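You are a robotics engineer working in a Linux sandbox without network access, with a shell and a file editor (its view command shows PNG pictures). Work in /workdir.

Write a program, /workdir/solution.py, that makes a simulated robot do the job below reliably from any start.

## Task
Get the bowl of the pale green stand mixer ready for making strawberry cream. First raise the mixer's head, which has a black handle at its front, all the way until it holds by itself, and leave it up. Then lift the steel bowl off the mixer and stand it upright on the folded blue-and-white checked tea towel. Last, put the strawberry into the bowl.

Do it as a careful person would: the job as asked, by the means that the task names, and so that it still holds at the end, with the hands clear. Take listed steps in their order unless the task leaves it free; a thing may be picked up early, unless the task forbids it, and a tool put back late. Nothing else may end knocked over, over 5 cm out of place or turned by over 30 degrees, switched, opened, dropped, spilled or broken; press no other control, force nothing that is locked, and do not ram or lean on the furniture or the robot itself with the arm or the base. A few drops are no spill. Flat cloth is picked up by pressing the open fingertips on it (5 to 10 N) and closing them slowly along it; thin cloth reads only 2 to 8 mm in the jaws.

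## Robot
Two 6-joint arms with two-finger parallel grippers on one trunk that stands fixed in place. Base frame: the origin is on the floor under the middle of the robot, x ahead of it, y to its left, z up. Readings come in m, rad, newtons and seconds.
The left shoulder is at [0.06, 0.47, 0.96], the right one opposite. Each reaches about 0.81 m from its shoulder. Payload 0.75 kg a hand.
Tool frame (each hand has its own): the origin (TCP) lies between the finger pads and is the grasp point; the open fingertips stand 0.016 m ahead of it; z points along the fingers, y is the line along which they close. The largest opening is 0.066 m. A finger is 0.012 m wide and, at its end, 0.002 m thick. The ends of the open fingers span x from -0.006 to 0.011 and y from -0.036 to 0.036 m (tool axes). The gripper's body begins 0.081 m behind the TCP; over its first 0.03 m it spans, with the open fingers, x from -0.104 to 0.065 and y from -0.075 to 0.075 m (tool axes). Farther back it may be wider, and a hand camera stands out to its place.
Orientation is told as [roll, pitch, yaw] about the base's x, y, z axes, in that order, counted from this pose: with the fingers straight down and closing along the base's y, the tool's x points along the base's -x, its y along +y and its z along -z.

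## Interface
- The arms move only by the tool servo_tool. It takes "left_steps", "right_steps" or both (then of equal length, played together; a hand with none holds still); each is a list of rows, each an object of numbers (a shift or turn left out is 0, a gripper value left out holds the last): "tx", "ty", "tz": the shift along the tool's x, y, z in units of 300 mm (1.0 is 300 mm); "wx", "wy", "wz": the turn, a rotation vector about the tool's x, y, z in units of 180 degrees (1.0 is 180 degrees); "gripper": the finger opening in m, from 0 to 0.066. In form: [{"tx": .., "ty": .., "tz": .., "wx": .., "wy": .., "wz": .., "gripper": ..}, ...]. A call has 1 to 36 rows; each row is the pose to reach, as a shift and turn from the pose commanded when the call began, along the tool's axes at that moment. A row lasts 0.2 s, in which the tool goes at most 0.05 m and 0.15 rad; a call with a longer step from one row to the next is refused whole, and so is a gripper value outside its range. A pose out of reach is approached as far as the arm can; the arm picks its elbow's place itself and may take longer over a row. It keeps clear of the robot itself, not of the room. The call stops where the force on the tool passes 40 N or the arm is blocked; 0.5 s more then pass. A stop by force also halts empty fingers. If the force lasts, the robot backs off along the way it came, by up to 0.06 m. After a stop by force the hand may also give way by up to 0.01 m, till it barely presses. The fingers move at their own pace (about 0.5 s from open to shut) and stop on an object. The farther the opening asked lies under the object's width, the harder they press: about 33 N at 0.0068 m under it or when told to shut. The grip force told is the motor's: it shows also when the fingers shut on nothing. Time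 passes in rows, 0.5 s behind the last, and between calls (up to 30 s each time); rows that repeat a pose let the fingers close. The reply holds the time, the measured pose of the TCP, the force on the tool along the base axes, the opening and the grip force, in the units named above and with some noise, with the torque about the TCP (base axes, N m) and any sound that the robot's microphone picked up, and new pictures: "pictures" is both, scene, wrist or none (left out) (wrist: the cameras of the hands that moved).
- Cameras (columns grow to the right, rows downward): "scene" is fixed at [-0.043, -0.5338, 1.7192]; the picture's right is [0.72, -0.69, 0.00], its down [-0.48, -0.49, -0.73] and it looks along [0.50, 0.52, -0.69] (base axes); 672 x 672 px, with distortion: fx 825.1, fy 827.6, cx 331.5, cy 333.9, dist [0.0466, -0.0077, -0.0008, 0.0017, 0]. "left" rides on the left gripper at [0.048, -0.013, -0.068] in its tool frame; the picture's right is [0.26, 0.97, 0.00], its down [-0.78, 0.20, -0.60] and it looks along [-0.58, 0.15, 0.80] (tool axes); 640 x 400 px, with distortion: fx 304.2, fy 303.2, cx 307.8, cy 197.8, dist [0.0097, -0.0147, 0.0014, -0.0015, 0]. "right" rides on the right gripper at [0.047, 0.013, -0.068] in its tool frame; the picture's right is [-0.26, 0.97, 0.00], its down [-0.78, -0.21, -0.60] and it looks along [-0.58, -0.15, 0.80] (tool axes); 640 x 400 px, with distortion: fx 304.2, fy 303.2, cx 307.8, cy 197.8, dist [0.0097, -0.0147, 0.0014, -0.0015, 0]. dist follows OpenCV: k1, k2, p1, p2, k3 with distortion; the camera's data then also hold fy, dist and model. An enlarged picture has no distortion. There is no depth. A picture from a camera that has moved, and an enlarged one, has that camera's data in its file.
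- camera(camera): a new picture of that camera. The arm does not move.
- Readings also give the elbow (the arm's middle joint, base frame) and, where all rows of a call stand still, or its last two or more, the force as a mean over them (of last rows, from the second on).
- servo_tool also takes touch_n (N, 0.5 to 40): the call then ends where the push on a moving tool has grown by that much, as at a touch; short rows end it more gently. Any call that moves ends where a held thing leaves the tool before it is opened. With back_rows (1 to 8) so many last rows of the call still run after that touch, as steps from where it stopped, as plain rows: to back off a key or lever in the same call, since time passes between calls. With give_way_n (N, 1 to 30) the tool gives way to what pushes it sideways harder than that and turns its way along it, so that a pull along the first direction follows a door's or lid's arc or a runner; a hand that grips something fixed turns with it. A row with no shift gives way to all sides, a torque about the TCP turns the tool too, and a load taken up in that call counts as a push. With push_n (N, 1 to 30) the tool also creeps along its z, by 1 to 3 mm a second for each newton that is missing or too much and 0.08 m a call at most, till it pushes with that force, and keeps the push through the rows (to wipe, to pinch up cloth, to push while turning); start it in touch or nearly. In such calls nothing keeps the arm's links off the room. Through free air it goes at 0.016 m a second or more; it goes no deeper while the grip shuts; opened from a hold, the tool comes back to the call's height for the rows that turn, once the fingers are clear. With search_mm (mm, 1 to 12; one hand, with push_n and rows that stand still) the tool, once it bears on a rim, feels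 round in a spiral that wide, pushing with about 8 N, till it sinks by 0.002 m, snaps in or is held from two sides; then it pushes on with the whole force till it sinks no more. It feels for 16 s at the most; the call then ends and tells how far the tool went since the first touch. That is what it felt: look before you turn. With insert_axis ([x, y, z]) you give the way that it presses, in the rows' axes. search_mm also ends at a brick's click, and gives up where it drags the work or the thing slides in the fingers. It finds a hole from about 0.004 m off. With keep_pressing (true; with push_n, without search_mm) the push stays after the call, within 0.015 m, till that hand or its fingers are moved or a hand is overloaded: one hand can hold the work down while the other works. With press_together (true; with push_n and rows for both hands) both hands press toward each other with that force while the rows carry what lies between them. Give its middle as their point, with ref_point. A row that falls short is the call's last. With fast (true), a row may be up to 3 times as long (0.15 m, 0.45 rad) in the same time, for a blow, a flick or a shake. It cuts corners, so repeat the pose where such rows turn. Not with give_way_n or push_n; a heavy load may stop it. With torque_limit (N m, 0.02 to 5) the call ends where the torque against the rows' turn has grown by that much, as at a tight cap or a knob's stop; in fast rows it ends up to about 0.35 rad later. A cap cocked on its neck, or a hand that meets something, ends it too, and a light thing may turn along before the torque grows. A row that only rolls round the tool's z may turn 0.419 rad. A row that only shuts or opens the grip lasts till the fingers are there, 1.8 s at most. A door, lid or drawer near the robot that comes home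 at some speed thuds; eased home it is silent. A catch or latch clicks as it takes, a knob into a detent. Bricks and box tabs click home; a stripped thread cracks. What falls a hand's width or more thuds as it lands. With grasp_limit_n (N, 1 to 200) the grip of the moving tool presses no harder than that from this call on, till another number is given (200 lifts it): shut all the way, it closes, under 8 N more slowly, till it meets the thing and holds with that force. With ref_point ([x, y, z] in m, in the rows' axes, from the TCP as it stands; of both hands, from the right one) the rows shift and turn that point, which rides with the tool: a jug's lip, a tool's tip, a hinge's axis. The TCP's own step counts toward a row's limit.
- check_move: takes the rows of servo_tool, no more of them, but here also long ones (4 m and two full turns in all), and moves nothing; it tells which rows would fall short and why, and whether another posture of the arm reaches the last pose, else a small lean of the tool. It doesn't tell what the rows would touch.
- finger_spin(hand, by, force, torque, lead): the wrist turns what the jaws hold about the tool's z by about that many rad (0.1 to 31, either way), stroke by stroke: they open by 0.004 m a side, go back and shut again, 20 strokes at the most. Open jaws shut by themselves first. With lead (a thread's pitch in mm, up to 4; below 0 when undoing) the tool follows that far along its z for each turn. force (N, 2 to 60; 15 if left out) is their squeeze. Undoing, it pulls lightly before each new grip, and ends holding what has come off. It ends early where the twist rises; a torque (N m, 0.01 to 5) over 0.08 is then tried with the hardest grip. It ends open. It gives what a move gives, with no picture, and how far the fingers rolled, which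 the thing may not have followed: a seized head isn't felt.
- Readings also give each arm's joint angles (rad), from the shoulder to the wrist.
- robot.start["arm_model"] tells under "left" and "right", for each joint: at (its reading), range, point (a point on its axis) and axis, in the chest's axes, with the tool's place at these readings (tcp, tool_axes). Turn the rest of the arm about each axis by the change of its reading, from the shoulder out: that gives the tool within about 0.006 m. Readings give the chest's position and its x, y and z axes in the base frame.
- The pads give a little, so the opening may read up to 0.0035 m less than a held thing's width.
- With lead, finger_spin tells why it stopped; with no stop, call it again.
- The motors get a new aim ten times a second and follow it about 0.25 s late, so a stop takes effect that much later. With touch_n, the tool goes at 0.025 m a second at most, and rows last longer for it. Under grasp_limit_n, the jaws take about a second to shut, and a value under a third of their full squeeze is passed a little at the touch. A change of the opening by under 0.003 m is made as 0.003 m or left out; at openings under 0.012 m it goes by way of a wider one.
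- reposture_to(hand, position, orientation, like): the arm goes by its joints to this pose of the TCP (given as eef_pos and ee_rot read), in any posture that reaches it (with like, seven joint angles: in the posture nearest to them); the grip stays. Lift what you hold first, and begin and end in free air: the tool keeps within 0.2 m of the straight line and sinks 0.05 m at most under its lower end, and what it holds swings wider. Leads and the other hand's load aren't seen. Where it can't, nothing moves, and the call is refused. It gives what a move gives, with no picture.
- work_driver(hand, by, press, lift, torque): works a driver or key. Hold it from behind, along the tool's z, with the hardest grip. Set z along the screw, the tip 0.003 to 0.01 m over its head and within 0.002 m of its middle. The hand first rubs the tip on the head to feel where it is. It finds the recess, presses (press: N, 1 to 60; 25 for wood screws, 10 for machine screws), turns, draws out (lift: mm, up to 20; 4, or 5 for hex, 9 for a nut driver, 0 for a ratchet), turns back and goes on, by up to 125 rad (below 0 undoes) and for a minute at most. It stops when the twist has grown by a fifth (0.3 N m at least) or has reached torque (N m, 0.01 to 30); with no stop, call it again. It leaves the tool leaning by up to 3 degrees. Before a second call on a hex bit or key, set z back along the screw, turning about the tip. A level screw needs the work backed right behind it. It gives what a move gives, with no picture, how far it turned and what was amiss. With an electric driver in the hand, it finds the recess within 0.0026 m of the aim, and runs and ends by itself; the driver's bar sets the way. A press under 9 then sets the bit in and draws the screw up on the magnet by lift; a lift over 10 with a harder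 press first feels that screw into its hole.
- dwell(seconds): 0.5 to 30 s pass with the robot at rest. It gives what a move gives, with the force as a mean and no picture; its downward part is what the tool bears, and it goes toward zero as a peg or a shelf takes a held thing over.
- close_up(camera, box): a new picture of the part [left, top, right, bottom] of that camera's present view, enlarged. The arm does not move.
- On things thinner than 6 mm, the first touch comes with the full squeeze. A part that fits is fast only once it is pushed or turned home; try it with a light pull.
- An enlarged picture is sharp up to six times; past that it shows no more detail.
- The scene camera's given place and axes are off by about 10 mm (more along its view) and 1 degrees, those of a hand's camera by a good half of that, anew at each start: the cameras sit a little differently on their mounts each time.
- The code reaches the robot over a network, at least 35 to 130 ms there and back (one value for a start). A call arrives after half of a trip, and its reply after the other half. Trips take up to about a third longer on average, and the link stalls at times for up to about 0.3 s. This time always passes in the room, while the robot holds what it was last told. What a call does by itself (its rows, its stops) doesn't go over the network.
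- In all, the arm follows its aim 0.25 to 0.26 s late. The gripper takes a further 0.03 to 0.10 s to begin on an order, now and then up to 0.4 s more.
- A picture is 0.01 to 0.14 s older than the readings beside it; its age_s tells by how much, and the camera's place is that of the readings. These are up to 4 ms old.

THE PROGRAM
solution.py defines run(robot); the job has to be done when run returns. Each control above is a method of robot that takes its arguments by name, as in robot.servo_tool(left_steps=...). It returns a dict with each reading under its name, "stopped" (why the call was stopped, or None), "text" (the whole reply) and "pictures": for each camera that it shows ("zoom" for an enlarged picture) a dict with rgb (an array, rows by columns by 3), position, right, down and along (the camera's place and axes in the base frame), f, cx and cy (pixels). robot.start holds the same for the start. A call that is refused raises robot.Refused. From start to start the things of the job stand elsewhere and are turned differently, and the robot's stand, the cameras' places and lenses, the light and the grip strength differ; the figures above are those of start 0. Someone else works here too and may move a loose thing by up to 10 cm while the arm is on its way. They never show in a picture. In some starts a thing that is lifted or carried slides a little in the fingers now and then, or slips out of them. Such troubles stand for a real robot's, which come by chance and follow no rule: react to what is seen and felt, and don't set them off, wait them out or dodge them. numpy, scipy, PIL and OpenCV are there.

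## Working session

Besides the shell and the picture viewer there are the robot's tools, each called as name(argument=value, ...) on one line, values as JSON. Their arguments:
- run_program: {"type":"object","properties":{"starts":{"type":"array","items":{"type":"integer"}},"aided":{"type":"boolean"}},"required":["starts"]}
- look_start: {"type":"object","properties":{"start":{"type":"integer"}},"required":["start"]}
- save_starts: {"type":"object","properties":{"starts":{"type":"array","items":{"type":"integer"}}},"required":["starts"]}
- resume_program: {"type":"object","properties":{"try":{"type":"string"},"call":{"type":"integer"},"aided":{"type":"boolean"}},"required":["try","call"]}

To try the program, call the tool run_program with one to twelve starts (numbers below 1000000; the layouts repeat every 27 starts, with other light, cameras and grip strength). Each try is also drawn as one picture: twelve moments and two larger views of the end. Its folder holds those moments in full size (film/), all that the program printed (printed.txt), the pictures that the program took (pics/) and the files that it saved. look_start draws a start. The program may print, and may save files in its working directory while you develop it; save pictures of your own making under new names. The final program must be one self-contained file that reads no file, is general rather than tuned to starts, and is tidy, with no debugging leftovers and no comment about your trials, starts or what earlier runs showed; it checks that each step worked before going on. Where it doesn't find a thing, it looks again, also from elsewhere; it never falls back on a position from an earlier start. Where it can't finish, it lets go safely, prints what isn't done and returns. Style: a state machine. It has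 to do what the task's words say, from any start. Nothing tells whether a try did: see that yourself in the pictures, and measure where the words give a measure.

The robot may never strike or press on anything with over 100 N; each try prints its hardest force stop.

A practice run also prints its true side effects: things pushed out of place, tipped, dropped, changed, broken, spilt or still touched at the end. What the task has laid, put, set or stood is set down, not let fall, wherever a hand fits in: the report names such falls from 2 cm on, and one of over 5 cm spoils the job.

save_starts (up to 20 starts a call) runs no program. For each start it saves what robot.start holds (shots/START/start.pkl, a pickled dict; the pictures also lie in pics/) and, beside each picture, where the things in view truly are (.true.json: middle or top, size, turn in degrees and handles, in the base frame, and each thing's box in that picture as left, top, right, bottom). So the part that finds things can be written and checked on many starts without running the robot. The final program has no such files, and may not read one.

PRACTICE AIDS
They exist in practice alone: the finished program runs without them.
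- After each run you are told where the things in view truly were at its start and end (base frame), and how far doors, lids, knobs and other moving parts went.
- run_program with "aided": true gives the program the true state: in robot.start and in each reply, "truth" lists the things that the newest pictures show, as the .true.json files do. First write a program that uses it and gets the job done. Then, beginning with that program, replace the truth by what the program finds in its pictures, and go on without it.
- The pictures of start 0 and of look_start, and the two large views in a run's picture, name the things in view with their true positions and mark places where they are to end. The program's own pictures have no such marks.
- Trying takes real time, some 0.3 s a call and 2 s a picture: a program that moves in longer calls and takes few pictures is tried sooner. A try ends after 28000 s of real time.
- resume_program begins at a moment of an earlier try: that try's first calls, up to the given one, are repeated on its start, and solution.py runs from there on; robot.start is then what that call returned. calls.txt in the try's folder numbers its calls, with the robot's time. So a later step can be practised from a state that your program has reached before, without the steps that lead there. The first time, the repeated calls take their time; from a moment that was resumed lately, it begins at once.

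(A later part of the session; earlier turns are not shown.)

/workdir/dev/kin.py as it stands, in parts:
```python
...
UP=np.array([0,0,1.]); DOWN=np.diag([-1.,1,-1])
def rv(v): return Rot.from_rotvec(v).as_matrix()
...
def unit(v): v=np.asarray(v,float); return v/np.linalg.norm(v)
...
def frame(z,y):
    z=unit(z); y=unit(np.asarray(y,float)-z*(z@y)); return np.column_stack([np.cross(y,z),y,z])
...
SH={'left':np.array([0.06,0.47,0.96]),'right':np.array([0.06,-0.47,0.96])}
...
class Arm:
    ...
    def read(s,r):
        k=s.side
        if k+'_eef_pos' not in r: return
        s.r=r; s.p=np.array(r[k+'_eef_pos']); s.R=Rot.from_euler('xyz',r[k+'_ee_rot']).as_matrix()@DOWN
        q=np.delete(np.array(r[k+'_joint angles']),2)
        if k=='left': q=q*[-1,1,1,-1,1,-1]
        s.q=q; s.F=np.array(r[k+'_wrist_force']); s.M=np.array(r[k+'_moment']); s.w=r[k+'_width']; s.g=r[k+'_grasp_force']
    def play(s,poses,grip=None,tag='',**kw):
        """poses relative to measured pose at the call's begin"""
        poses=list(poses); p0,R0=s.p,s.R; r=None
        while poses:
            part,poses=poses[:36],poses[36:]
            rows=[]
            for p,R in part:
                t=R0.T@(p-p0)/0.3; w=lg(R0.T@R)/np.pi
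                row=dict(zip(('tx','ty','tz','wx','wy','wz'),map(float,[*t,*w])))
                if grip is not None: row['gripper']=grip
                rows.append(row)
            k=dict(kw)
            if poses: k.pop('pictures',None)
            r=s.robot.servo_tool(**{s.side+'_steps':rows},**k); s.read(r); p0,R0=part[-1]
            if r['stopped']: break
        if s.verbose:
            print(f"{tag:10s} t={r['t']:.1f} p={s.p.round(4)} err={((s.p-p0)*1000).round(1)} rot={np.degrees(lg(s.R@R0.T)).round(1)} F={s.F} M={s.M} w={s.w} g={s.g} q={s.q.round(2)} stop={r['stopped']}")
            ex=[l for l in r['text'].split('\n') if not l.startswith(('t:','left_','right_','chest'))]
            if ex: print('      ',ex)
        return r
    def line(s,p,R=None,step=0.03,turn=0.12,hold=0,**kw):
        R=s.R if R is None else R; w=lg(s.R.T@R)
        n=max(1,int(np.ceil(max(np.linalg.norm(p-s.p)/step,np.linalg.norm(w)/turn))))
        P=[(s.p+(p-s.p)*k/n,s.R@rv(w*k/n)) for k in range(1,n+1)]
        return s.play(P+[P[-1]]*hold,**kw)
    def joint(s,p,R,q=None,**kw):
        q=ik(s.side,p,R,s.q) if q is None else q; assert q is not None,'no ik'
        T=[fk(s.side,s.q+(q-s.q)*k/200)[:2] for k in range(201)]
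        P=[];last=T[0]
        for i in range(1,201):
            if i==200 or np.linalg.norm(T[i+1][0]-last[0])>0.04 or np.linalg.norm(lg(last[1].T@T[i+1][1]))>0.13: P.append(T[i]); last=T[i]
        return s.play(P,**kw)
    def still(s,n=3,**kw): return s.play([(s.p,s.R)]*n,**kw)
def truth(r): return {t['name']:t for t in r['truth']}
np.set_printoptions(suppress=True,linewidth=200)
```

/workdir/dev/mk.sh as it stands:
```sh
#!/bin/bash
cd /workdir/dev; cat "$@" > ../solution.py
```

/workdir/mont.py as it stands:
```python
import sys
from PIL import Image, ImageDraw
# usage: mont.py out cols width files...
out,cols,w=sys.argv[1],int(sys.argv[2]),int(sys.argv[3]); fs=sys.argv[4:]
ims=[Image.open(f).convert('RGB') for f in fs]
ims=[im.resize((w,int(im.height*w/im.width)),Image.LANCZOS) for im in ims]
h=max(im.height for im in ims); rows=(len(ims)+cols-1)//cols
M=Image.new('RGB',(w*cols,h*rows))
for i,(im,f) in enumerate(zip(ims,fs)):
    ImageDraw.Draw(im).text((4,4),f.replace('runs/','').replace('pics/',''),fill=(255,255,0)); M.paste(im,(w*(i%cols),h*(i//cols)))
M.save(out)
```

run_program(starts=[0], aided=true)

```text
start 0: the program ran to its end; ended at 26 s after 16 calls; force stops 1, the hardest at 40 N; side effects: mixer head was not taken as far as it goes; picture: runs/004_start0/film.png
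truly, at the start (base frame, m): stand mixer head middle [0.672, -0.02, 1.036], turned to -0.0 degrees (shut 0.0, open 50.0); mixer bowl middle [0.628, -0.091, 0.866], turned -45.0 degrees; folded tea towel middle [0.544, 0.163, 0.758], turned -45.0 degrees; hulled strawberry middle [0.311, -0.115, 0.768], turned -101.0 degrees
truly, at the end (base frame, m): stand mixer head middle [0.703, 0.01, 1.09], turned to 29.8 degrees (shut 0.0, open 50.0); mixer bowl middle [0.628, -0.091, 0.866], turned -45.0 degrees; folded tea towel middle [0.544, 0.163, 0.758], turned -45.0 degrees; hulled strawberry middle [0.311, -0.115, 0.768], turned -101.0 degrees; stand mixer beater middle [0.599, -0.094, 0.996], turned to 0.0 degrees (shut 0.0, open 180.0); stand mixer middle [0.665, -0.028, 0.862], turned -45.0 degrees
truly, parts that move: stand mixer head turns from 0 (shut) to 50 (open) degrees: -0 at the start, -0 to 36.9 on the way, 29.8 at the end; stand mixer beater turns from 0 (shut) to 180 (open) degrees: 0 at the start, 0 to 0 on the way, 0 at the end; stand mixer speed dial turns from 0 (shut) to 120 (open) degrees: 0 at the start, 0 to 0 on the way, 0 at the end
  ["right joints allow a turn about the tool's z of: [1.745, -4.189]", 'stops so far: 1, the hardest at 40 N', 'stopped in row 6 (right hand): the force on the tool passed its limit at 40 N (the readings are from after the stop); the commanded pose is now the measured one']
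     read angle 38.6 radius 0.3028 [34.6, None, None, None, 0.0, None]
ang45      t=21.1 p=[ 0.6299 -0.0765  1.1879] err=[ -6.7  -8.  -34.5] rot=[-0.1  1.7  0. ] F=[-12.3  -7.7 -12.2] M=[0.3  0.09 0.18] w=0.0083 g=33.0 q=[ 0.54  0.78  0.28 -2.87 -0.98  1.32] stop=None
       ['right hand out of reach, approached as far as the arm can: row 2 (row 2: the arm is stretched; short by 0.004 m and 0.0 rad)', "right joints allow a turn about the tool's z of: [1.745, -4.363]", 'stops so far: 1, the hardest at 40 N']
     read angle 37.7 radius 0.2825 [36.9, None, None, None, 0.0, None]
ang50      t=21.9 p=[ 0.6297 -0.0754  1.2013] err=[-15.8 -14.5  -1.2] rot=[ 2.9 -3.8 -0. ] F=[8.9 4.8 1.6] M=[-0.12  0.32  0.15] w=0.0083 g=32.8 q=[ 0.54  0.79  0.25 -2.88 -0.97  1.32] stop=None
       ['right hand out of reach, approached as far as the arm can: row 1 (row 1: the arm is stretched; short by 0.006 m and 0.017 rad)', "right joints allow a turn about the tool's z of: [1.745, -4.363]", 'stops so far: 1, the hardest at 40 N']
     read angle 39.6 radius 0.292 [36.9, None, None, None, 0.0, None]
ang53      t=22.7 p=[ 0.6265 -0.0785  1.2114] err=[-13.  -12.9   2.3] rot=[ 1.3 -2.  -0. ] F=[11.4  5.5  9.1] M=[-0.23  0.26  0.12] w=0.0083 g=33.1 q=[ 0.54  0.75  0.3  -2.87 -0.95  1.31] stop=None
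       ['right hand out of reach, approached as far as the arm can: row 1 (row 1: the arm is stretched; short by 0.005 m and 0.0 rad)', "right joints allow a turn about the tool's z of: [1.745, -4.363]", 'stops so far: 1, the hardest at 40 N']
     read angle 40.3 radius 0.3026 [35.5, None, None, None, 0.0, None]
open       t=24.1 p=[ 0.6268 -0.0785  1.2089] err=[ 0.3  0.  -2.5] rot=[-0.1  0.3 -0. ] F=[5.7 3.7 3.7] M=[ 0.14 -0.35 -0.12] w=0.0499 g=0.0 q=[ 0.54  0.75  0.3  -2.87 -0.95  1.31] stop=None
       ["right joints allow a turn about the tool's z of: [1.745, -4.363]", 'stops so far: 1, the hardest at 40 N']
back       t=25.5 p=[ 0.5637 -0.1399  1.2419] err=[ 2.4  3.4 -6. ] rot=[-0.1  0.5 -0.1] F=[12.3  8.9  5.2] M=[ 0.11 -0.33 -0.15] w=0.0499 g=0.1 q=[ 0.49  0.27  1.   -2.76 -0.76  1.17] stop=None
       ["right joints allow a turn about the tool's z of: [1.745, -4.189]", 'stops so far: 1, the hardest at 40 N']
```

```bash
cd /workdir; cut -c1-260 runs/004_start0/printed.txt; ls runs/004_start0/pics/*.png; python3 mont.py /tmp/a.png 3 640 $(ls runs/004_start0/pics/*right.png | tail -n +2)
```

```text
[ 0.30042928 -0.47085925  1.15755553] [ 0.3007 -0.4708  1.1583]
[array([ 0.48605182,  0.33599068,  1.90195328,  2.67891997,  0.72174471, -1.21254062]), array([ 0.48605182,  0.33599068,  1.90195328, -0.46267268, -0.72174471,  1.92905203])]
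[array([0.48605182, 0.33599068, 1.90195328, 2.67891997, 0.72174471, 1.92905203]), array([ 0.48605182,  0.33599068,  1.90195328, -0.46267268, -0.72174471, -1.21254062])]
pre        t=5.2 p=[ 0.4491 -0.2455  1.0706] err=[ 1.1 -0.5  2.6] rot=[-0.5 -0.3 -0.3] F=[-0.6  2.   6. ] M=[-0.21  0.3  -0.29] w=0.066 g=0.1 q=[ 0.33 -0.09  2.37 -0.64 -0.81 -1.1 ] stop=None
       ["right joints allow a turn about the tool's z of: [4.014, -1.92]"]
pre2       t=6.4 p=[ 0.4882 -0.2036  1.0319] err=[-2.2 -1.  -6.1] rot=[-0.6  0.9 -0. ] F=[-9.9 -5.7  3.5] M=[-0.35  0.29 -0.05] w=0.066 g=0.1 q=[ 0.41  0.14  2.22 -0.51 -0.84 -1.21] stop=None
       ["right joints allow a turn about the tool's z of: [4.189, -1.745]"]
pre2       t=7.2 p=[ 0.4892 -0.2008  1.0375] err=[-1.2  1.8 -0.5] rot=[ 0.1 -0.1  0.6] F=[-12.7  -3.3   2.5] M=[-0.25  0.3  -0.23] w=0.066 g=0.0 q=[ 0.41  0.15  2.2  -0.52 -0.85 -1.21] stop=None
       ["right joints allow a turn about the tool's z of: [4.189, -1.745]"]
pre3       t=8.1 p=[ 0.5194 -0.1766  1.0389] err=[ 0.7 -2.3  0.9] rot=[ 0.6 -0.2 -0.3] F=[-10.5  -7.7   1.1] M=[ 0.13 -0.29  0.18] w=0.066 g=0.1 q=[ 0.45  0.24  2.06 -0.47 -0.8  -1.22] stop=None
       ["right joints allow a turn about the tool's z of: [4.189, -1.745]"]
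in         t=9.7 p=[ 0.547  -0.146   1.0386] err=[0.  0.  0.6] rot=[ 0.1 -0.1 -0.3] F=[-11.1  -8.8   1.4] M=[ 0.2  -0.27  0.21] w=0.066 g=0.0 q=[ 0.49  0.34  1.9  -0.45 -0.72 -1.22] stop=None
       ["right joints allow a turn about the tool's z of: [4.189, -1.745]"]
grip       t=11.3 p=[ 0.5471 -0.1443  1.0298] err=[ 0.1  1.7 -8.8] rot=[-1.   0.7  0.3] F=[-9.1 -5.9 -0.7] M=[ 0.34 -0.35  0.02] w=0.0107 g=33.2 q=[ 0.49  0.35  1.9  -0.46 -0.71 -1.22] stop=None
       ["right joints allow a turn about the tool's z of: [4.189, -1.745]"]
ang5       t=13.1 p=[ 0.5513 -0.1435  1.0307] err=[  0.4  -3.  -25.1] rot=[-2.1  1.8  0.1] F=[-21.9 -16.1 -12.1] M=[ 0.29 -0.38  0.03] w=0.0109 g=32.8 q=[ 0.49  0.32  1.86 -0.57 -0.57 -1.12] stop=None
       ["right joints allow a turn about the tool's z of: [4.189, -1.92]"]
     read angle 0.3 radius 0.3004 [0.6, None, None, None, 0.0, 0.0, None, None]
ang10      t=14.8 p=[ 0.5593 -0.1387  1.0557] err=[ 2.7 -0.5 -0.4] rot=[-0.1 -0.2 -0.4] F=[ -8.3  -8.3 -14.6] M=[ 0.1  -0.36  0.26] w=0.0083 g=33.2 q=[ 0.49  0.3   1.78 -0.71 -0.44 -0.97] stop=None
       ["right joints allow a turn about the tool's z of: [4.014, -2.094]"]
     read angle 5.3 radius 0.2967 [5.3, None, None, None, 0.0, 0.0, None, None]
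ang20      t=16.6 p=[ 0.5769 -0.1297  1.1114] err=[ 2.3 -6.3  7.4] rot=[ 0.5 -0.6 -0.4] F=[ -5.9  -7.3 -11.3] M=[ 0.04 -0.07  0.25] w=0.0083 g=33.3 q=[ 0.5   0.28  1.55 -1.48 -0.27 -0.17] stop=None
       ["right joints allow a turn about the tool's z of: [3.142, -2.967]"]
     read angle 16.7 radius 0.2981 [15.3, None, None, None, 0.0, 0.0, None]
ang30      t=18.4 p=[ 0.5968 -0.1093  1.164 ] err=[-1.1 -0.6  8.7] rot=[ 0.5 -0.5  0.2] F=[-19.7 -12.5 -16.6] M=[ 0.17 -0.38 -0.41] w=0.0083 g=33.3 q=[ 0.52  0.36  1.21 -2.47 -0.4   0.85] stop=None
       ["right joints allow a turn about the tool's z of: [2.094, -3.84]"]
     read angle 28.1 radius 0.3013 [24.8, None, None, None, 0.0, None]
ang40      t=20.2 p=[ 0.6219 -0.0832  1.2059] err=[-0.9  0.1  3.8] rot=[0.4 0.1 0.2] F=[21.  11.5 17.6] M=[-0.38  0.33 -0.06] w=0.0083 g=32.7 q=[ 0.54  0.61  0.58 -2.83 -0.79  1.25] stop=stopped in row 6 (right hand): the force on the tool passed its limit at 
       ["right joints allow a turn about the tool's z of: [1.745, -4.189]", 'stops so far: 1, the hardest at 40 N', 'stopped in row 6 (right hand): the force on the tool passed its limit at 40 N (the readings are from after the stop); the commanded pose is now
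     read angle 38.6 radius 0.3028 [34.6, None, None, None, 0.0, None]
ang45      t=21.1 p=[ 0.6299 -0.0765  1.1879] err=[ -6.7  -8.  -34.5] rot=[-0.1  1.7  0. ] F=[-12.3  -7.7 -12.2] M=[0.3  0.09 0.18] w=0.0083 g=33.0 q=[ 0.54  0.78  0.28 -2.87 -0.98  1.32] stop=None
       ['right hand out of reach, approached as far as the arm can: row 2 (row 2: the arm is stretched; short by 0.004 m and 0.0 rad)', "right joints allow a turn about the tool's z of: [1.745, -4.363]", 'stops so far: 1, the hardest at 40 N']
     read angle 37.7 radius 0.2825 [36.9, None, None, None, 0.0, None]
ang50      t=21.9 p=[ 0.6297 -0.0754  1.2013] err=[-15.8 -14.5  -1.2] rot=[ 2.9 -3.8 -0. ] F=[8.9 4.8 1.6] M=[-0.12  0.32  0.15] w=0.0083 g=32.8 q=[ 0.54  0.79  0.25 -2.88 -0.97  1.32] stop=None
       ['right hand out of reach, approached as far as the arm can: row 1 (row 1: the arm is stretched; short by 0.006 m and 0.017 rad)', "right joints allow a turn about the tool's z of: [1.745, -4.363]", 'stops so far: 1, the hardest at 40 N']
     read angle 39.6 radius 0.292 [36.9, None, None, None, 0.0, None]
ang53      t=22.7 p=[ 0.6265 -0.0785  1.2114] err=[-13.  -12.9   2.3] rot=[ 1.3 -2.  -0. ] F=[11.4  5.5  9.1] M=[-0.23  0.26  0.12] w=0.0083 g=33.1 q=[ 0.54  0.75  0.3  -2.87 -0.95  1.31] stop=None
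       ['right hand out of reach, approached as far as the arm can: row 1 (row 1: the arm is stretched; short by 0.005 m and 0.0 rad)', "right joints allow a turn about the tool's z of: [1.745, -4.363]", 'stops so far: 1, the hardest at 40 N']
     read angle 40.3 radius 0.3026 [35.5, None, None, None, 0.0, None]
open       t=24.1 p=[ 0.6268 -0.0785  1.2089] err=[ 0.3  0.  -2.5] rot=[-0.1  0.3 -0. ] F=[5.7 3.7 3.7] M=[ 0.14 -0.35 -0.12] w=0.0499 g=0.0 q=[ 0.54  0.75  0.3  -2.87 -0.95  1.31] stop=None
       ["right joints allow a turn about the tool's z of: [1.745, -4.363]", 'stops so far: 1, the hardest at 40 N']
back       t=25.5 p=[ 0.5637 -0.1399  1.2419] err=[ 2.4  3.4 -6. ] rot=[-0.1  0.5 -0.1] F=[12.3  8.9  5.2] M=[ 0.11 -0.33 -0.15] w=0.0499 g=0.1 q=[ 0.49  0.27  1.   -2.76 -0.76  1.17] stop=None
       ["right joints allow a turn about the tool's z of: [1.745, -4.189]", 'stops so far: 1, the hardest at 40 N']
runs/004_start0/pics/000_left.png
runs/004_start0/pics/000_right.png
runs/004_start0/pics/000_scene.png
runs/004_start0/pics/001_right.png
runs/004_start0/pics/001_scene.png
runs/004_start0/pics/002_right.png
runs/004_start0/pics/004_right.png
runs/004_start0/pics/005_right.png
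runs/004_start0/pics/005_scene.png
runs/004_start0/pics/006_right.png
runs/004_start0/pics/007_right.png
runs/004_start0/pics/008_scene.png
runs/004_start0/pics/009_right.png
runs/004_start0/pics/010_scene.png
runs/004_start0/pics/011_right.png
runs/004_start0/pics/012_right.png
runs/004_start0/pics/013_scene.png
runs/004_start0/pics/014_right.png
runs/004_start0/pics/015_right.png
runs/004_start0/pics/015_scene.png
runs/004_start0/pics/016_right.png
runs/004_start0/pics/016_scene.png
```

View /workdir/runs/004_start0/film.png

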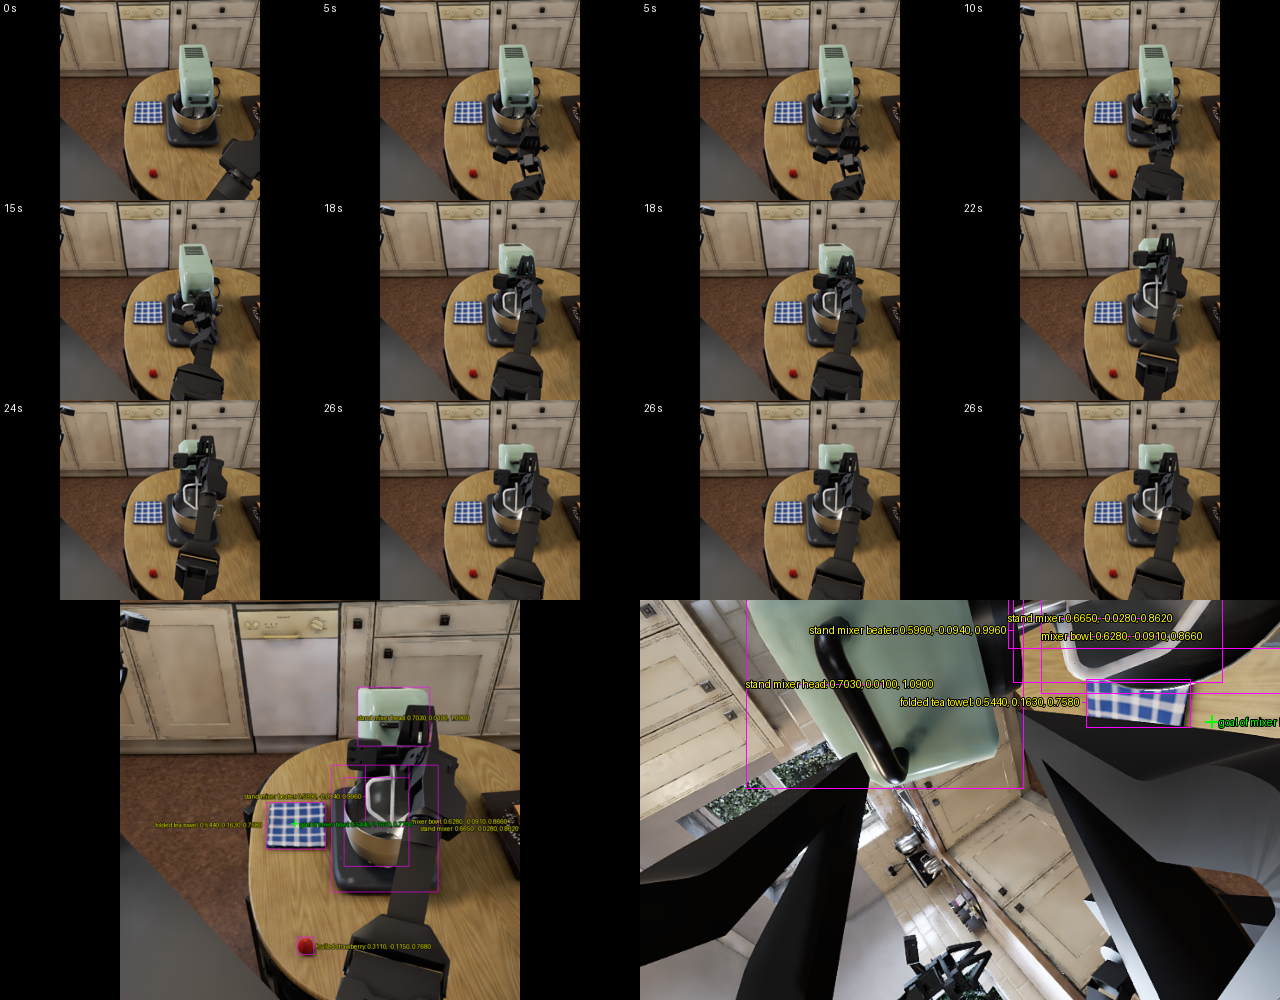

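View /tmp/a.png

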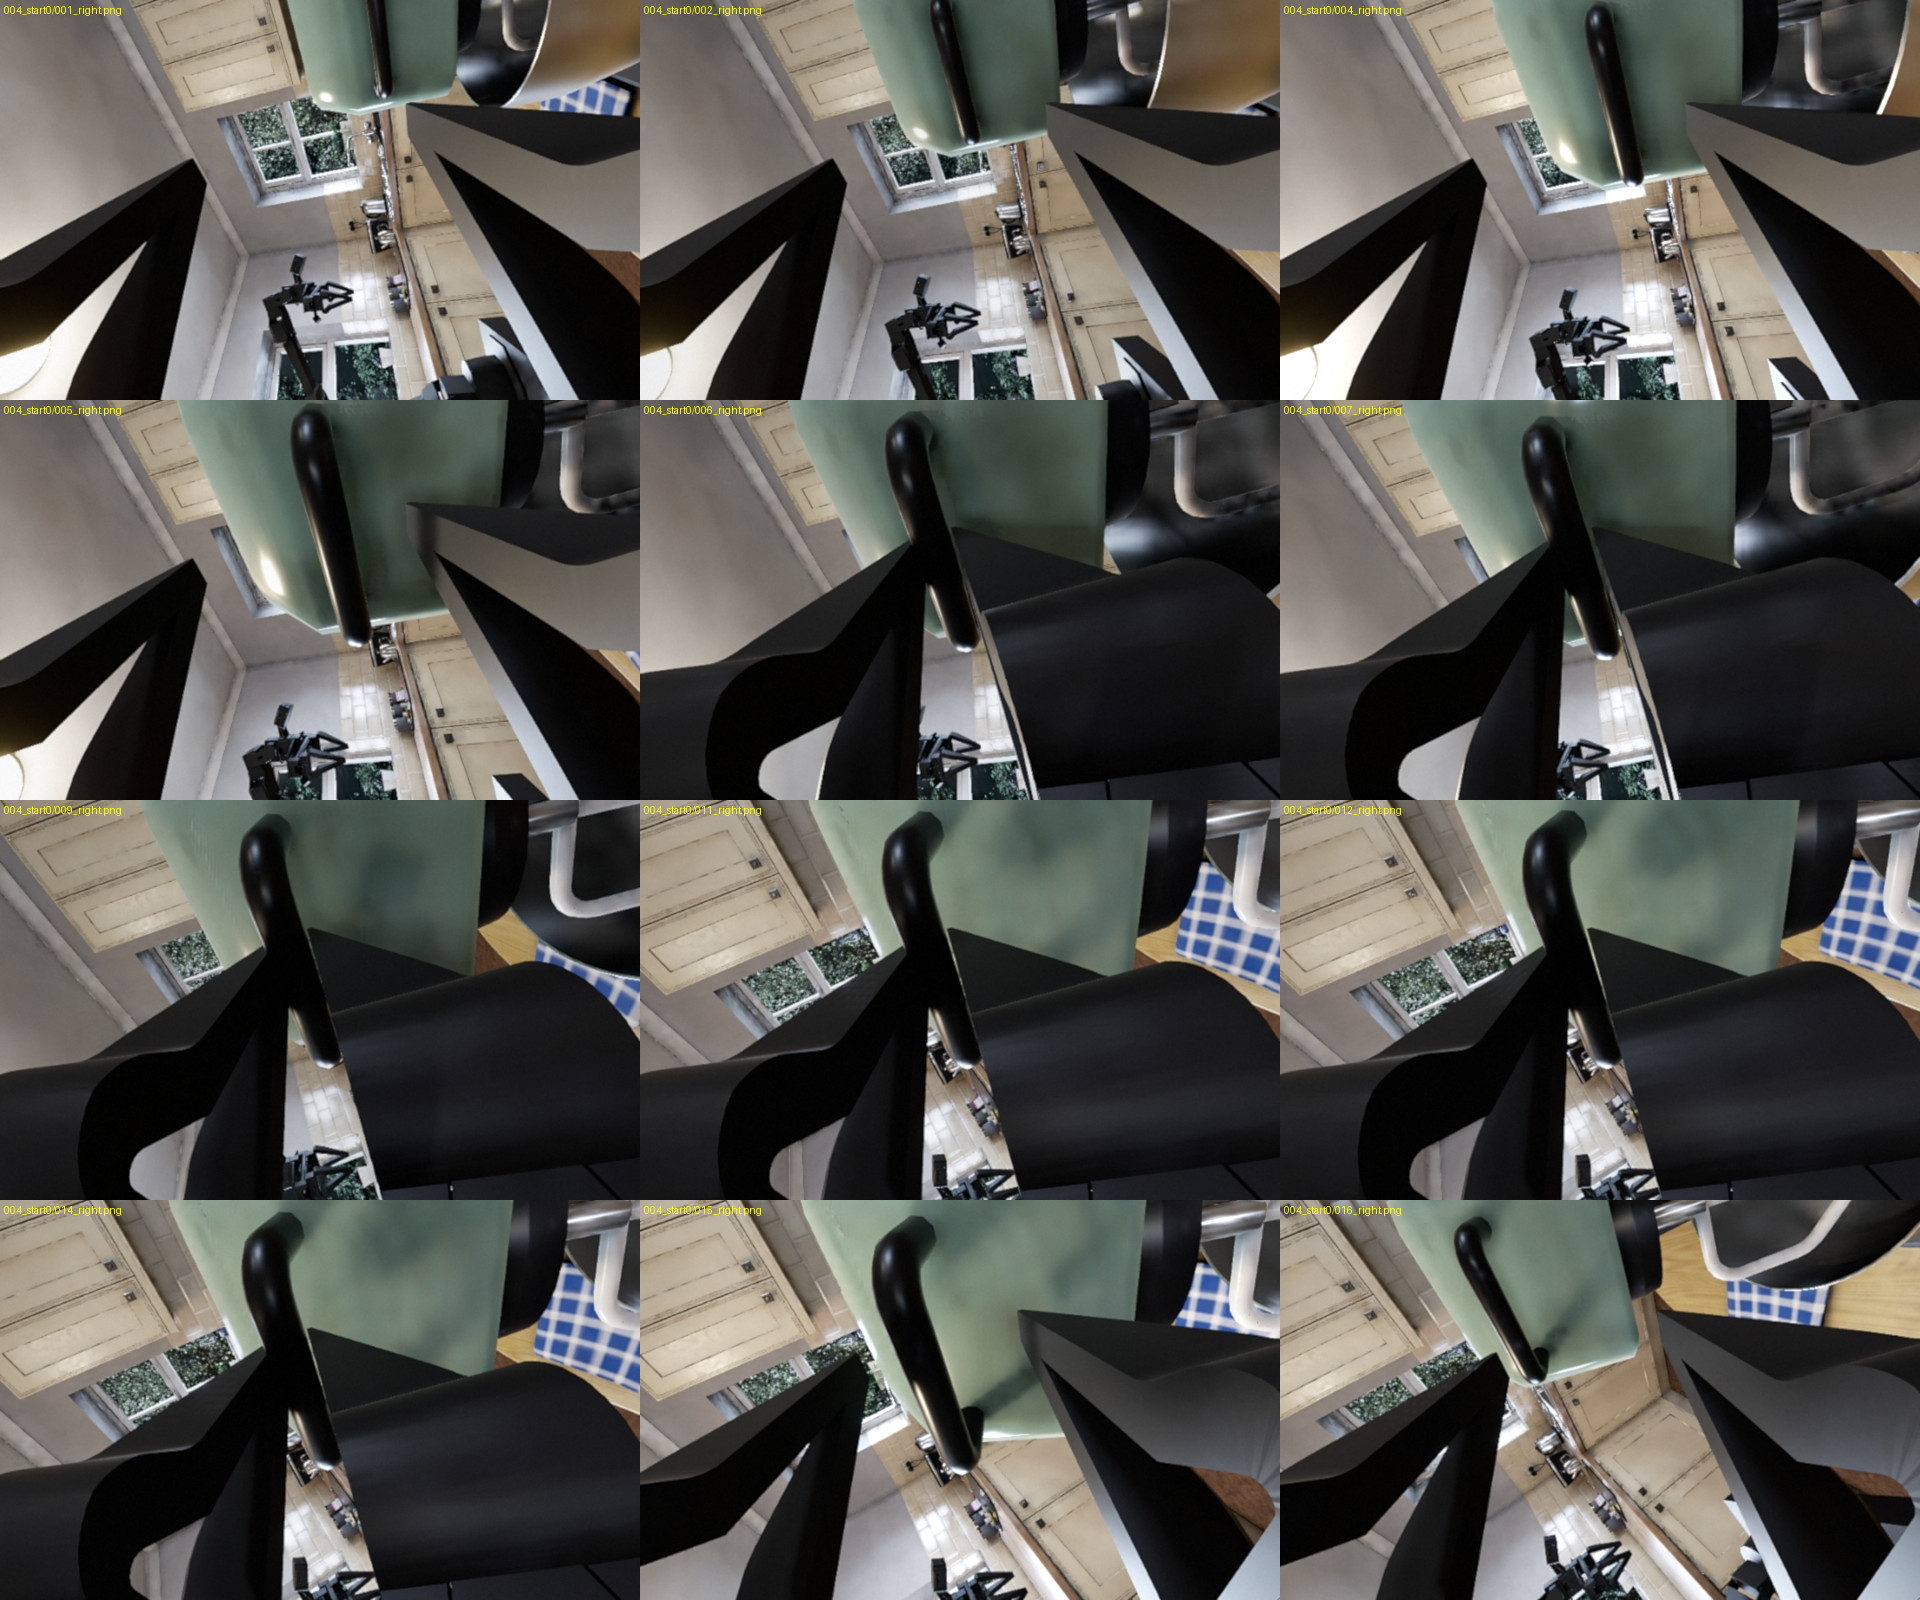

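```bash
cd /workdir/dev; python3 - <<'E'
s=open('kin.py').read()
s=s.replace("""            ex=[l for l in r['text'].split('\\n') if not l.startswith(('t:','left_','right_','chest'))]""","""            ex=[l[:150] for l in r['text'].split('\\n') if not l.startswith(('t:','left_','right_','chest','right joints','left joints','stops so'))]""")
s=s.replace(""" stop={r['stopped']}")""","""")""")
s=s.replace("def truth(r)","""def inplane(side,p,pitch,bar,sgn):
    d=unit((p-SH[side])*[1,1,0]); z=d*np.cos(pitch)+UP*np.sin(pitch); y=unit(np.cross(z,bar)); return frame(z,y*np.sign(y[2])*sgn)
def truth(r)""")
open('kin.py','w').write(s)
E
cat > e2.py <<'E'
def run(robot):
    T=truth(robot.start); H=T['stand mixer head']; h=np.array(H['handles'][0]); pv=np.array(H['pivot'])
    u=unit((h-pv)*[1,1,0]); ax=np.cross(u,UP)
    a=Arm(robot,'right')
    R=inplane('right',h,0,ax,-1); z=R[:,2]
    g=h-z*0.004+ax*0.012*np.sign(ax@(SH['right']-h))
    a.joint(g-z*0.14+UP*0.03,R,tag='pre')
    a.line(g-z*0.06+UP*0.005,R,tag='pre2',pictures='wrist')
    a.line(g+UP*0.005,R,step=0.01,tag='in',pictures='wrist')
    a.still(grip=0.0,tag='grip')
    p0=a.p; prev=0
    def pose(t):
        p=pv+rv(ax*np.radians(t))@(p0-pv); return p,inplane('right',p,np.radians(17*min(1,t/50)),ax,-1)
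    for ang in (8,16,24,32,38,42,46,48,50,52,54,56,58):
        c0,R0=pose(prev); n=int(np.ceil((ang-prev)/2))
        P=[pose(t) for t in np.linspace(prev,ang,n+1)[1:]]
        P=[(a.p+p-c0,R@R0.T@a.R) for p,R in P]
        r=a.play(P+[P[-1]]*2,tag=f'ang{ang}',pictures='wrist'); prev=ang
        d=a.p-pv; now=truth(r)['stand mixer head']['now']
        print('     read angle',np.degrees(np.arctan2(d[2],d@u)-np.arctan2((p0-pv)[2],(p0-pv)@u)).round(1),'radius',np.hypot(d[2],d@u).round(4),'true',now, 'pitch',np.degrees(np.arcsin(a.R[2,2])).round(1))
        if now>49.8: break
    a.still(grip=0.025,tag='open',pictures='both')
    a.line(a.p-a.R[:,2]*0.1+UP*0.03,tag='back',pictures='both')
    robot.dwell(seconds=5)
E
./mk.sh kin.py e2.py
```

```text
(no output)
```

run_program(starts=[11], aided=true)

```text
start 11: the program ran to its end; ended at 35 s after 18 calls; force stops 1, the hardest at 40 N; side effects: none; picture: runs/005_start11/film.png
truly, at the start (base frame, m): stand mixer head middle [0.708, -0.056, 1.036], turned to -0.0 degrees (shut 0.0, open 50.0); mixer bowl middle [0.663, -0.126, 0.866], turned -45.0 degrees; folded tea towel middle [0.58, 0.127, 0.758], turned -45.0 degrees; hulled strawberry middle [0.421, -0.133, 0.768], turned -112.0 degrees
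truly, at the end (base frame, m): stand mixer head middle [0.768, 0.004, 1.111], turned to 49.7 degrees (shut 0.0, open 50.0); mixer bowl middle [0.664, -0.126, 0.866], turned -45.0 degrees; folded tea towel middle [0.58, 0.127, 0.758], turned -45.0 degrees; hulled strawberry middle [0.421, -0.133, 0.768], turned -112.0 degrees; stand mixer beater middle [0.648, -0.116, 1.073], turned to 0.0 degrees (shut 0.0, open 180.0)
truly, parts that move: stand mixer head turns from 0 (shut) to 50 (open) degrees: -0 at the start, -0 to 50 on the way, 49.7 at the end; stand mixer beater turns from 0 (shut) to 180 (open) degrees: 0 at the start, 0 to 0 on the way, 0 at the end
] M=[ 0.08 -0.32 -0.02] w=0.0109 g=23.9 q=[ 0.56  0.4   1.41  0.06 -0.36 -1.59]
     read angle 28.8 radius 0.2962 true 29.0 pitch 6.9
ang38      t=18.2 p=[ 0.6397 -0.1089  1.1896] err=[-0.5 -0.7  0.4] rot=[ 0.2  0.  -0. ] F=[-23.8 -13.9 -17.9] M=[ 0.11 -0.37  0.03] w=0.0109 g=23.2 q=[ 0.56  0.47  1.24  0.07 -0.3  -1.59]
     read angle 35.0 radius 0.2954 true 35.0 pitch 9.0
ang42      t=19.6 p=[ 0.652  -0.0967  1.205 ] err=[0.8 0.7 1.5] rot=[ 0.2 -0.1 -0.1] F=[-27.2 -15.6 -19.8] M=[ 0.18 -0.31 -0.09] w=0.0109 g=24.6 q=[ 0.57  0.53  1.1   0.1  -0.25 -1.61]
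     read angle 39.5 radius 0.2948 true 39.3 pitch 10.6
ang46      t=20.9 p=[ 0.6646 -0.0852  1.2182] err=[ 0.4 -0.7  0.5] rot=[-0.1  0.1  0.1] F=[10.9  7.5  5.9] M=[-0.18  0.47 -0.04] w=0.0109 g=23.7 q=[ 0.57  0.61  0.94  0.09 -0.18 -1.6 ]
       ['stopped in row 4 (right hand): the force on the tool passed its limit at 40 N (the readings are from after the stop); the commanded pose is now the me']
     read angle 43.7 radius 0.2944 true 43.4 pitch 11.8
ang48      t=22.1 p=[ 0.6699 -0.0804  1.2227] err=[-1.  -1.5 -1.4] rot=[-0.2  0.3 -0.2] F=[-31.2 -16.6 -12.6] M=[ 0.18 -0.41  0.06] w=0.0109 g=23.8 q=[ 0.57  0.65  0.86  0.13 -0.15 -1.64]
     read angle 45.4 radius 0.2939 true 44.9 pitch 12.1
ang50      t=23.3 p=[ 0.6763 -0.0748  1.2284] err=[-0.1 -0.9  0.1] rot=[0.  0.2 0.2] F=[-34.  -12.8 -10.8] M=[ 0.21 -0.28 -0.11] w=0.0109 g=23.8 q=[ 0.57  0.7   0.75  0.14 -0.11 -1.65]
     read angle 47.4 radius 0.2939 true 46.8 pitch 12.6
ang52      t=24.5 p=[ 0.6841 -0.0684  1.2342] err=[ 1.2 -0.2  0.5] rot=[ 0.  -0.3  0.1] F=[-30.1   2.8  -0.1] M=[ 0.28 -0.2  -0.25] w=0.0109 g=24.2 q=[ 0.57  0.78  0.6   0.36 -0.03 -1.87]
     read angle 49.6 radius 0.2935 true 49.6 pitch 12.9
ang54      t=25.4 p=[ 0.685  -0.0683  1.234 ] err=[-5.8 -6.6 -5.1] rot=[-0.   0.1 -0.2] F=[-33.2   2.4   1.7] M=[ 0.25 -0.34 -0.18] w=0.0109 g=23.6 q=[ 0.57  0.78  0.58  0.42 -0.03 -1.93]
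       ['right hand out of reach, approached as far as the arm can: row 1 (row 1: the arm is stretched; short by 0.01 m and 0.0 rad)']
     read angle 49.7 radius 0.293 true 50.0 pitch 12.8
open       t=27.7 p=[ 0.6855 -0.0675  1.2325] err=[ 0.5  0.8 -1.5] rot=[-0.2  0.   0.1] F=[15.1 -3.2 -1.3] M=[-0.23  0.41  0.22] w=0.0248 g=0.1 q=[ 0.57  0.79  0.58  0.43 -0.02 -1.94]
back       t=29.2 p=[ 0.6071 -0.1141  1.2299] err=[  4.    5.7 -10.7] rot=[-0.4  0.6  0. ] F=[20.1 10.6  4.2] M=[-0.33  0.38  0.03] w=0.0248 g=0.0 q=[ 0.58  0.35  1.33  0.05 -0.32 -1.56]
```

```bash
cd /workdir; head -12 runs/005_start11/printed.txt| cut -c1-220 ; python3 mont.py /tmp/a.png 3 600 $(ls runs/005_start11/pics/*right.png | sed -n '2p;3p;6p;9p;12p;13p;14p;15p') $(ls runs/005_start11/pics/*scene.png | tail -1)
```

```text
pre        t=4.8 p=[ 0.4497 -0.2432  1.072 ] err=[ 1.2 -1.   4. ] rot=[ 0.  -0.3 -0.2] F=[1.9 0.3 8. ] M=[-0.13  0.44 -0.06] w=0.066 g=0.1 q=[ 0.55 -0.12  2.4   0.07 -0.7  -1.63]
pre2       t=6.0 p=[ 0.5139 -0.2028  1.0358] err=[-4.6  0.7 -7.2] rot=[-0.8  0.6  0.2] F=[-11.3  -6.6   3.3] M=[-0.2   0.43 -0.03] w=0.066 g=0.0 q=[ 0.55  0.17  2.16  0.06 -0.74 -1.62]
in         t=8.0 p=[ 0.5715 -0.1737  1.0446] err=[0.5 0.7 1.6] rot=[ 0.3 -0.3  0.1] F=[-14.6  -6.4   0.6] M=[ 0.26 -0.39 -0.08] w=0.066 g=0.0 q=[ 0.53  0.33  1.9   0.04 -0.66 -1.61]
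grip       t=9.6 p=[ 0.573  -0.1729  1.0333] err=[  1.5   0.8 -11.3] rot=[-1.   1.2  0.3] F=[-9.8 -3.8  0.5] M=[ 0.23 -0.45 -0.18] w=0.0109 g=24.0 q=[ 0.53  0.34  1.89  0.04 -0.65 -1.6 ]
ang8       t=11.3 p=[ 0.5815 -0.1667  1.0509] err=[  1.4  -0.9 -24. ] rot=[-2.   1.7 -0.3] F=[-15.2  -7.3 -16. ] M=[-0.01 -0.41 -0.07] w=0.0109 g=23.9 q=[ 0.54  0.34  1.83  0.05 -0.58 -1.61]
     read angle 3.6 radius 0.3002 true 4.2 pitch -0.9
ang16      t=13.1 p=[ 0.5931 -0.155   1.0931] err=[0.4 0.5 2.4] rot=[ 0.5 -0.1  0. ] F=[-10.8  -3.6 -14.1] M=[ 0.2  -0.39 -0.12] w=0.0109 g=24.5 q=[ 0.54  0.33  1.72  0.05 -0.52 -1.6 ]
     read angle 12.3 radius 0.2972 true 12.7 pitch 2.1
ang24      t=14.9 p=[ 0.6061 -0.1419  1.131 ] err=[-2.  -1.9  0.7] rot=[ 0.   0.7 -0.1] F=[-15.4  -8.1 -14.1] M=[ 0.23 -0.31 -0.04] w=0.0109 g=23.7 q=[ 0.55  0.35  1.59  0.06 -0.44 -1.59]
     read angle 20.5 radius 0.2973 true 20.7 pitch 4.2
ang32      t=16.6 p=[ 0.6242 -0.1242  1.1663] err=[-0.4 -0.8  1.4] rot=[-0.1  0.   0.1] F=[-20.1 -13.6 -17. ] M=[ 0.08 -0.32 -0.02] w=0.0109 g=23.9 q=[ 0.56  0.4   1.41  0.06 -0.36 -1.59]
     read angle 28.8 radius 0.2962 true 29.0 pitch 6.9
```

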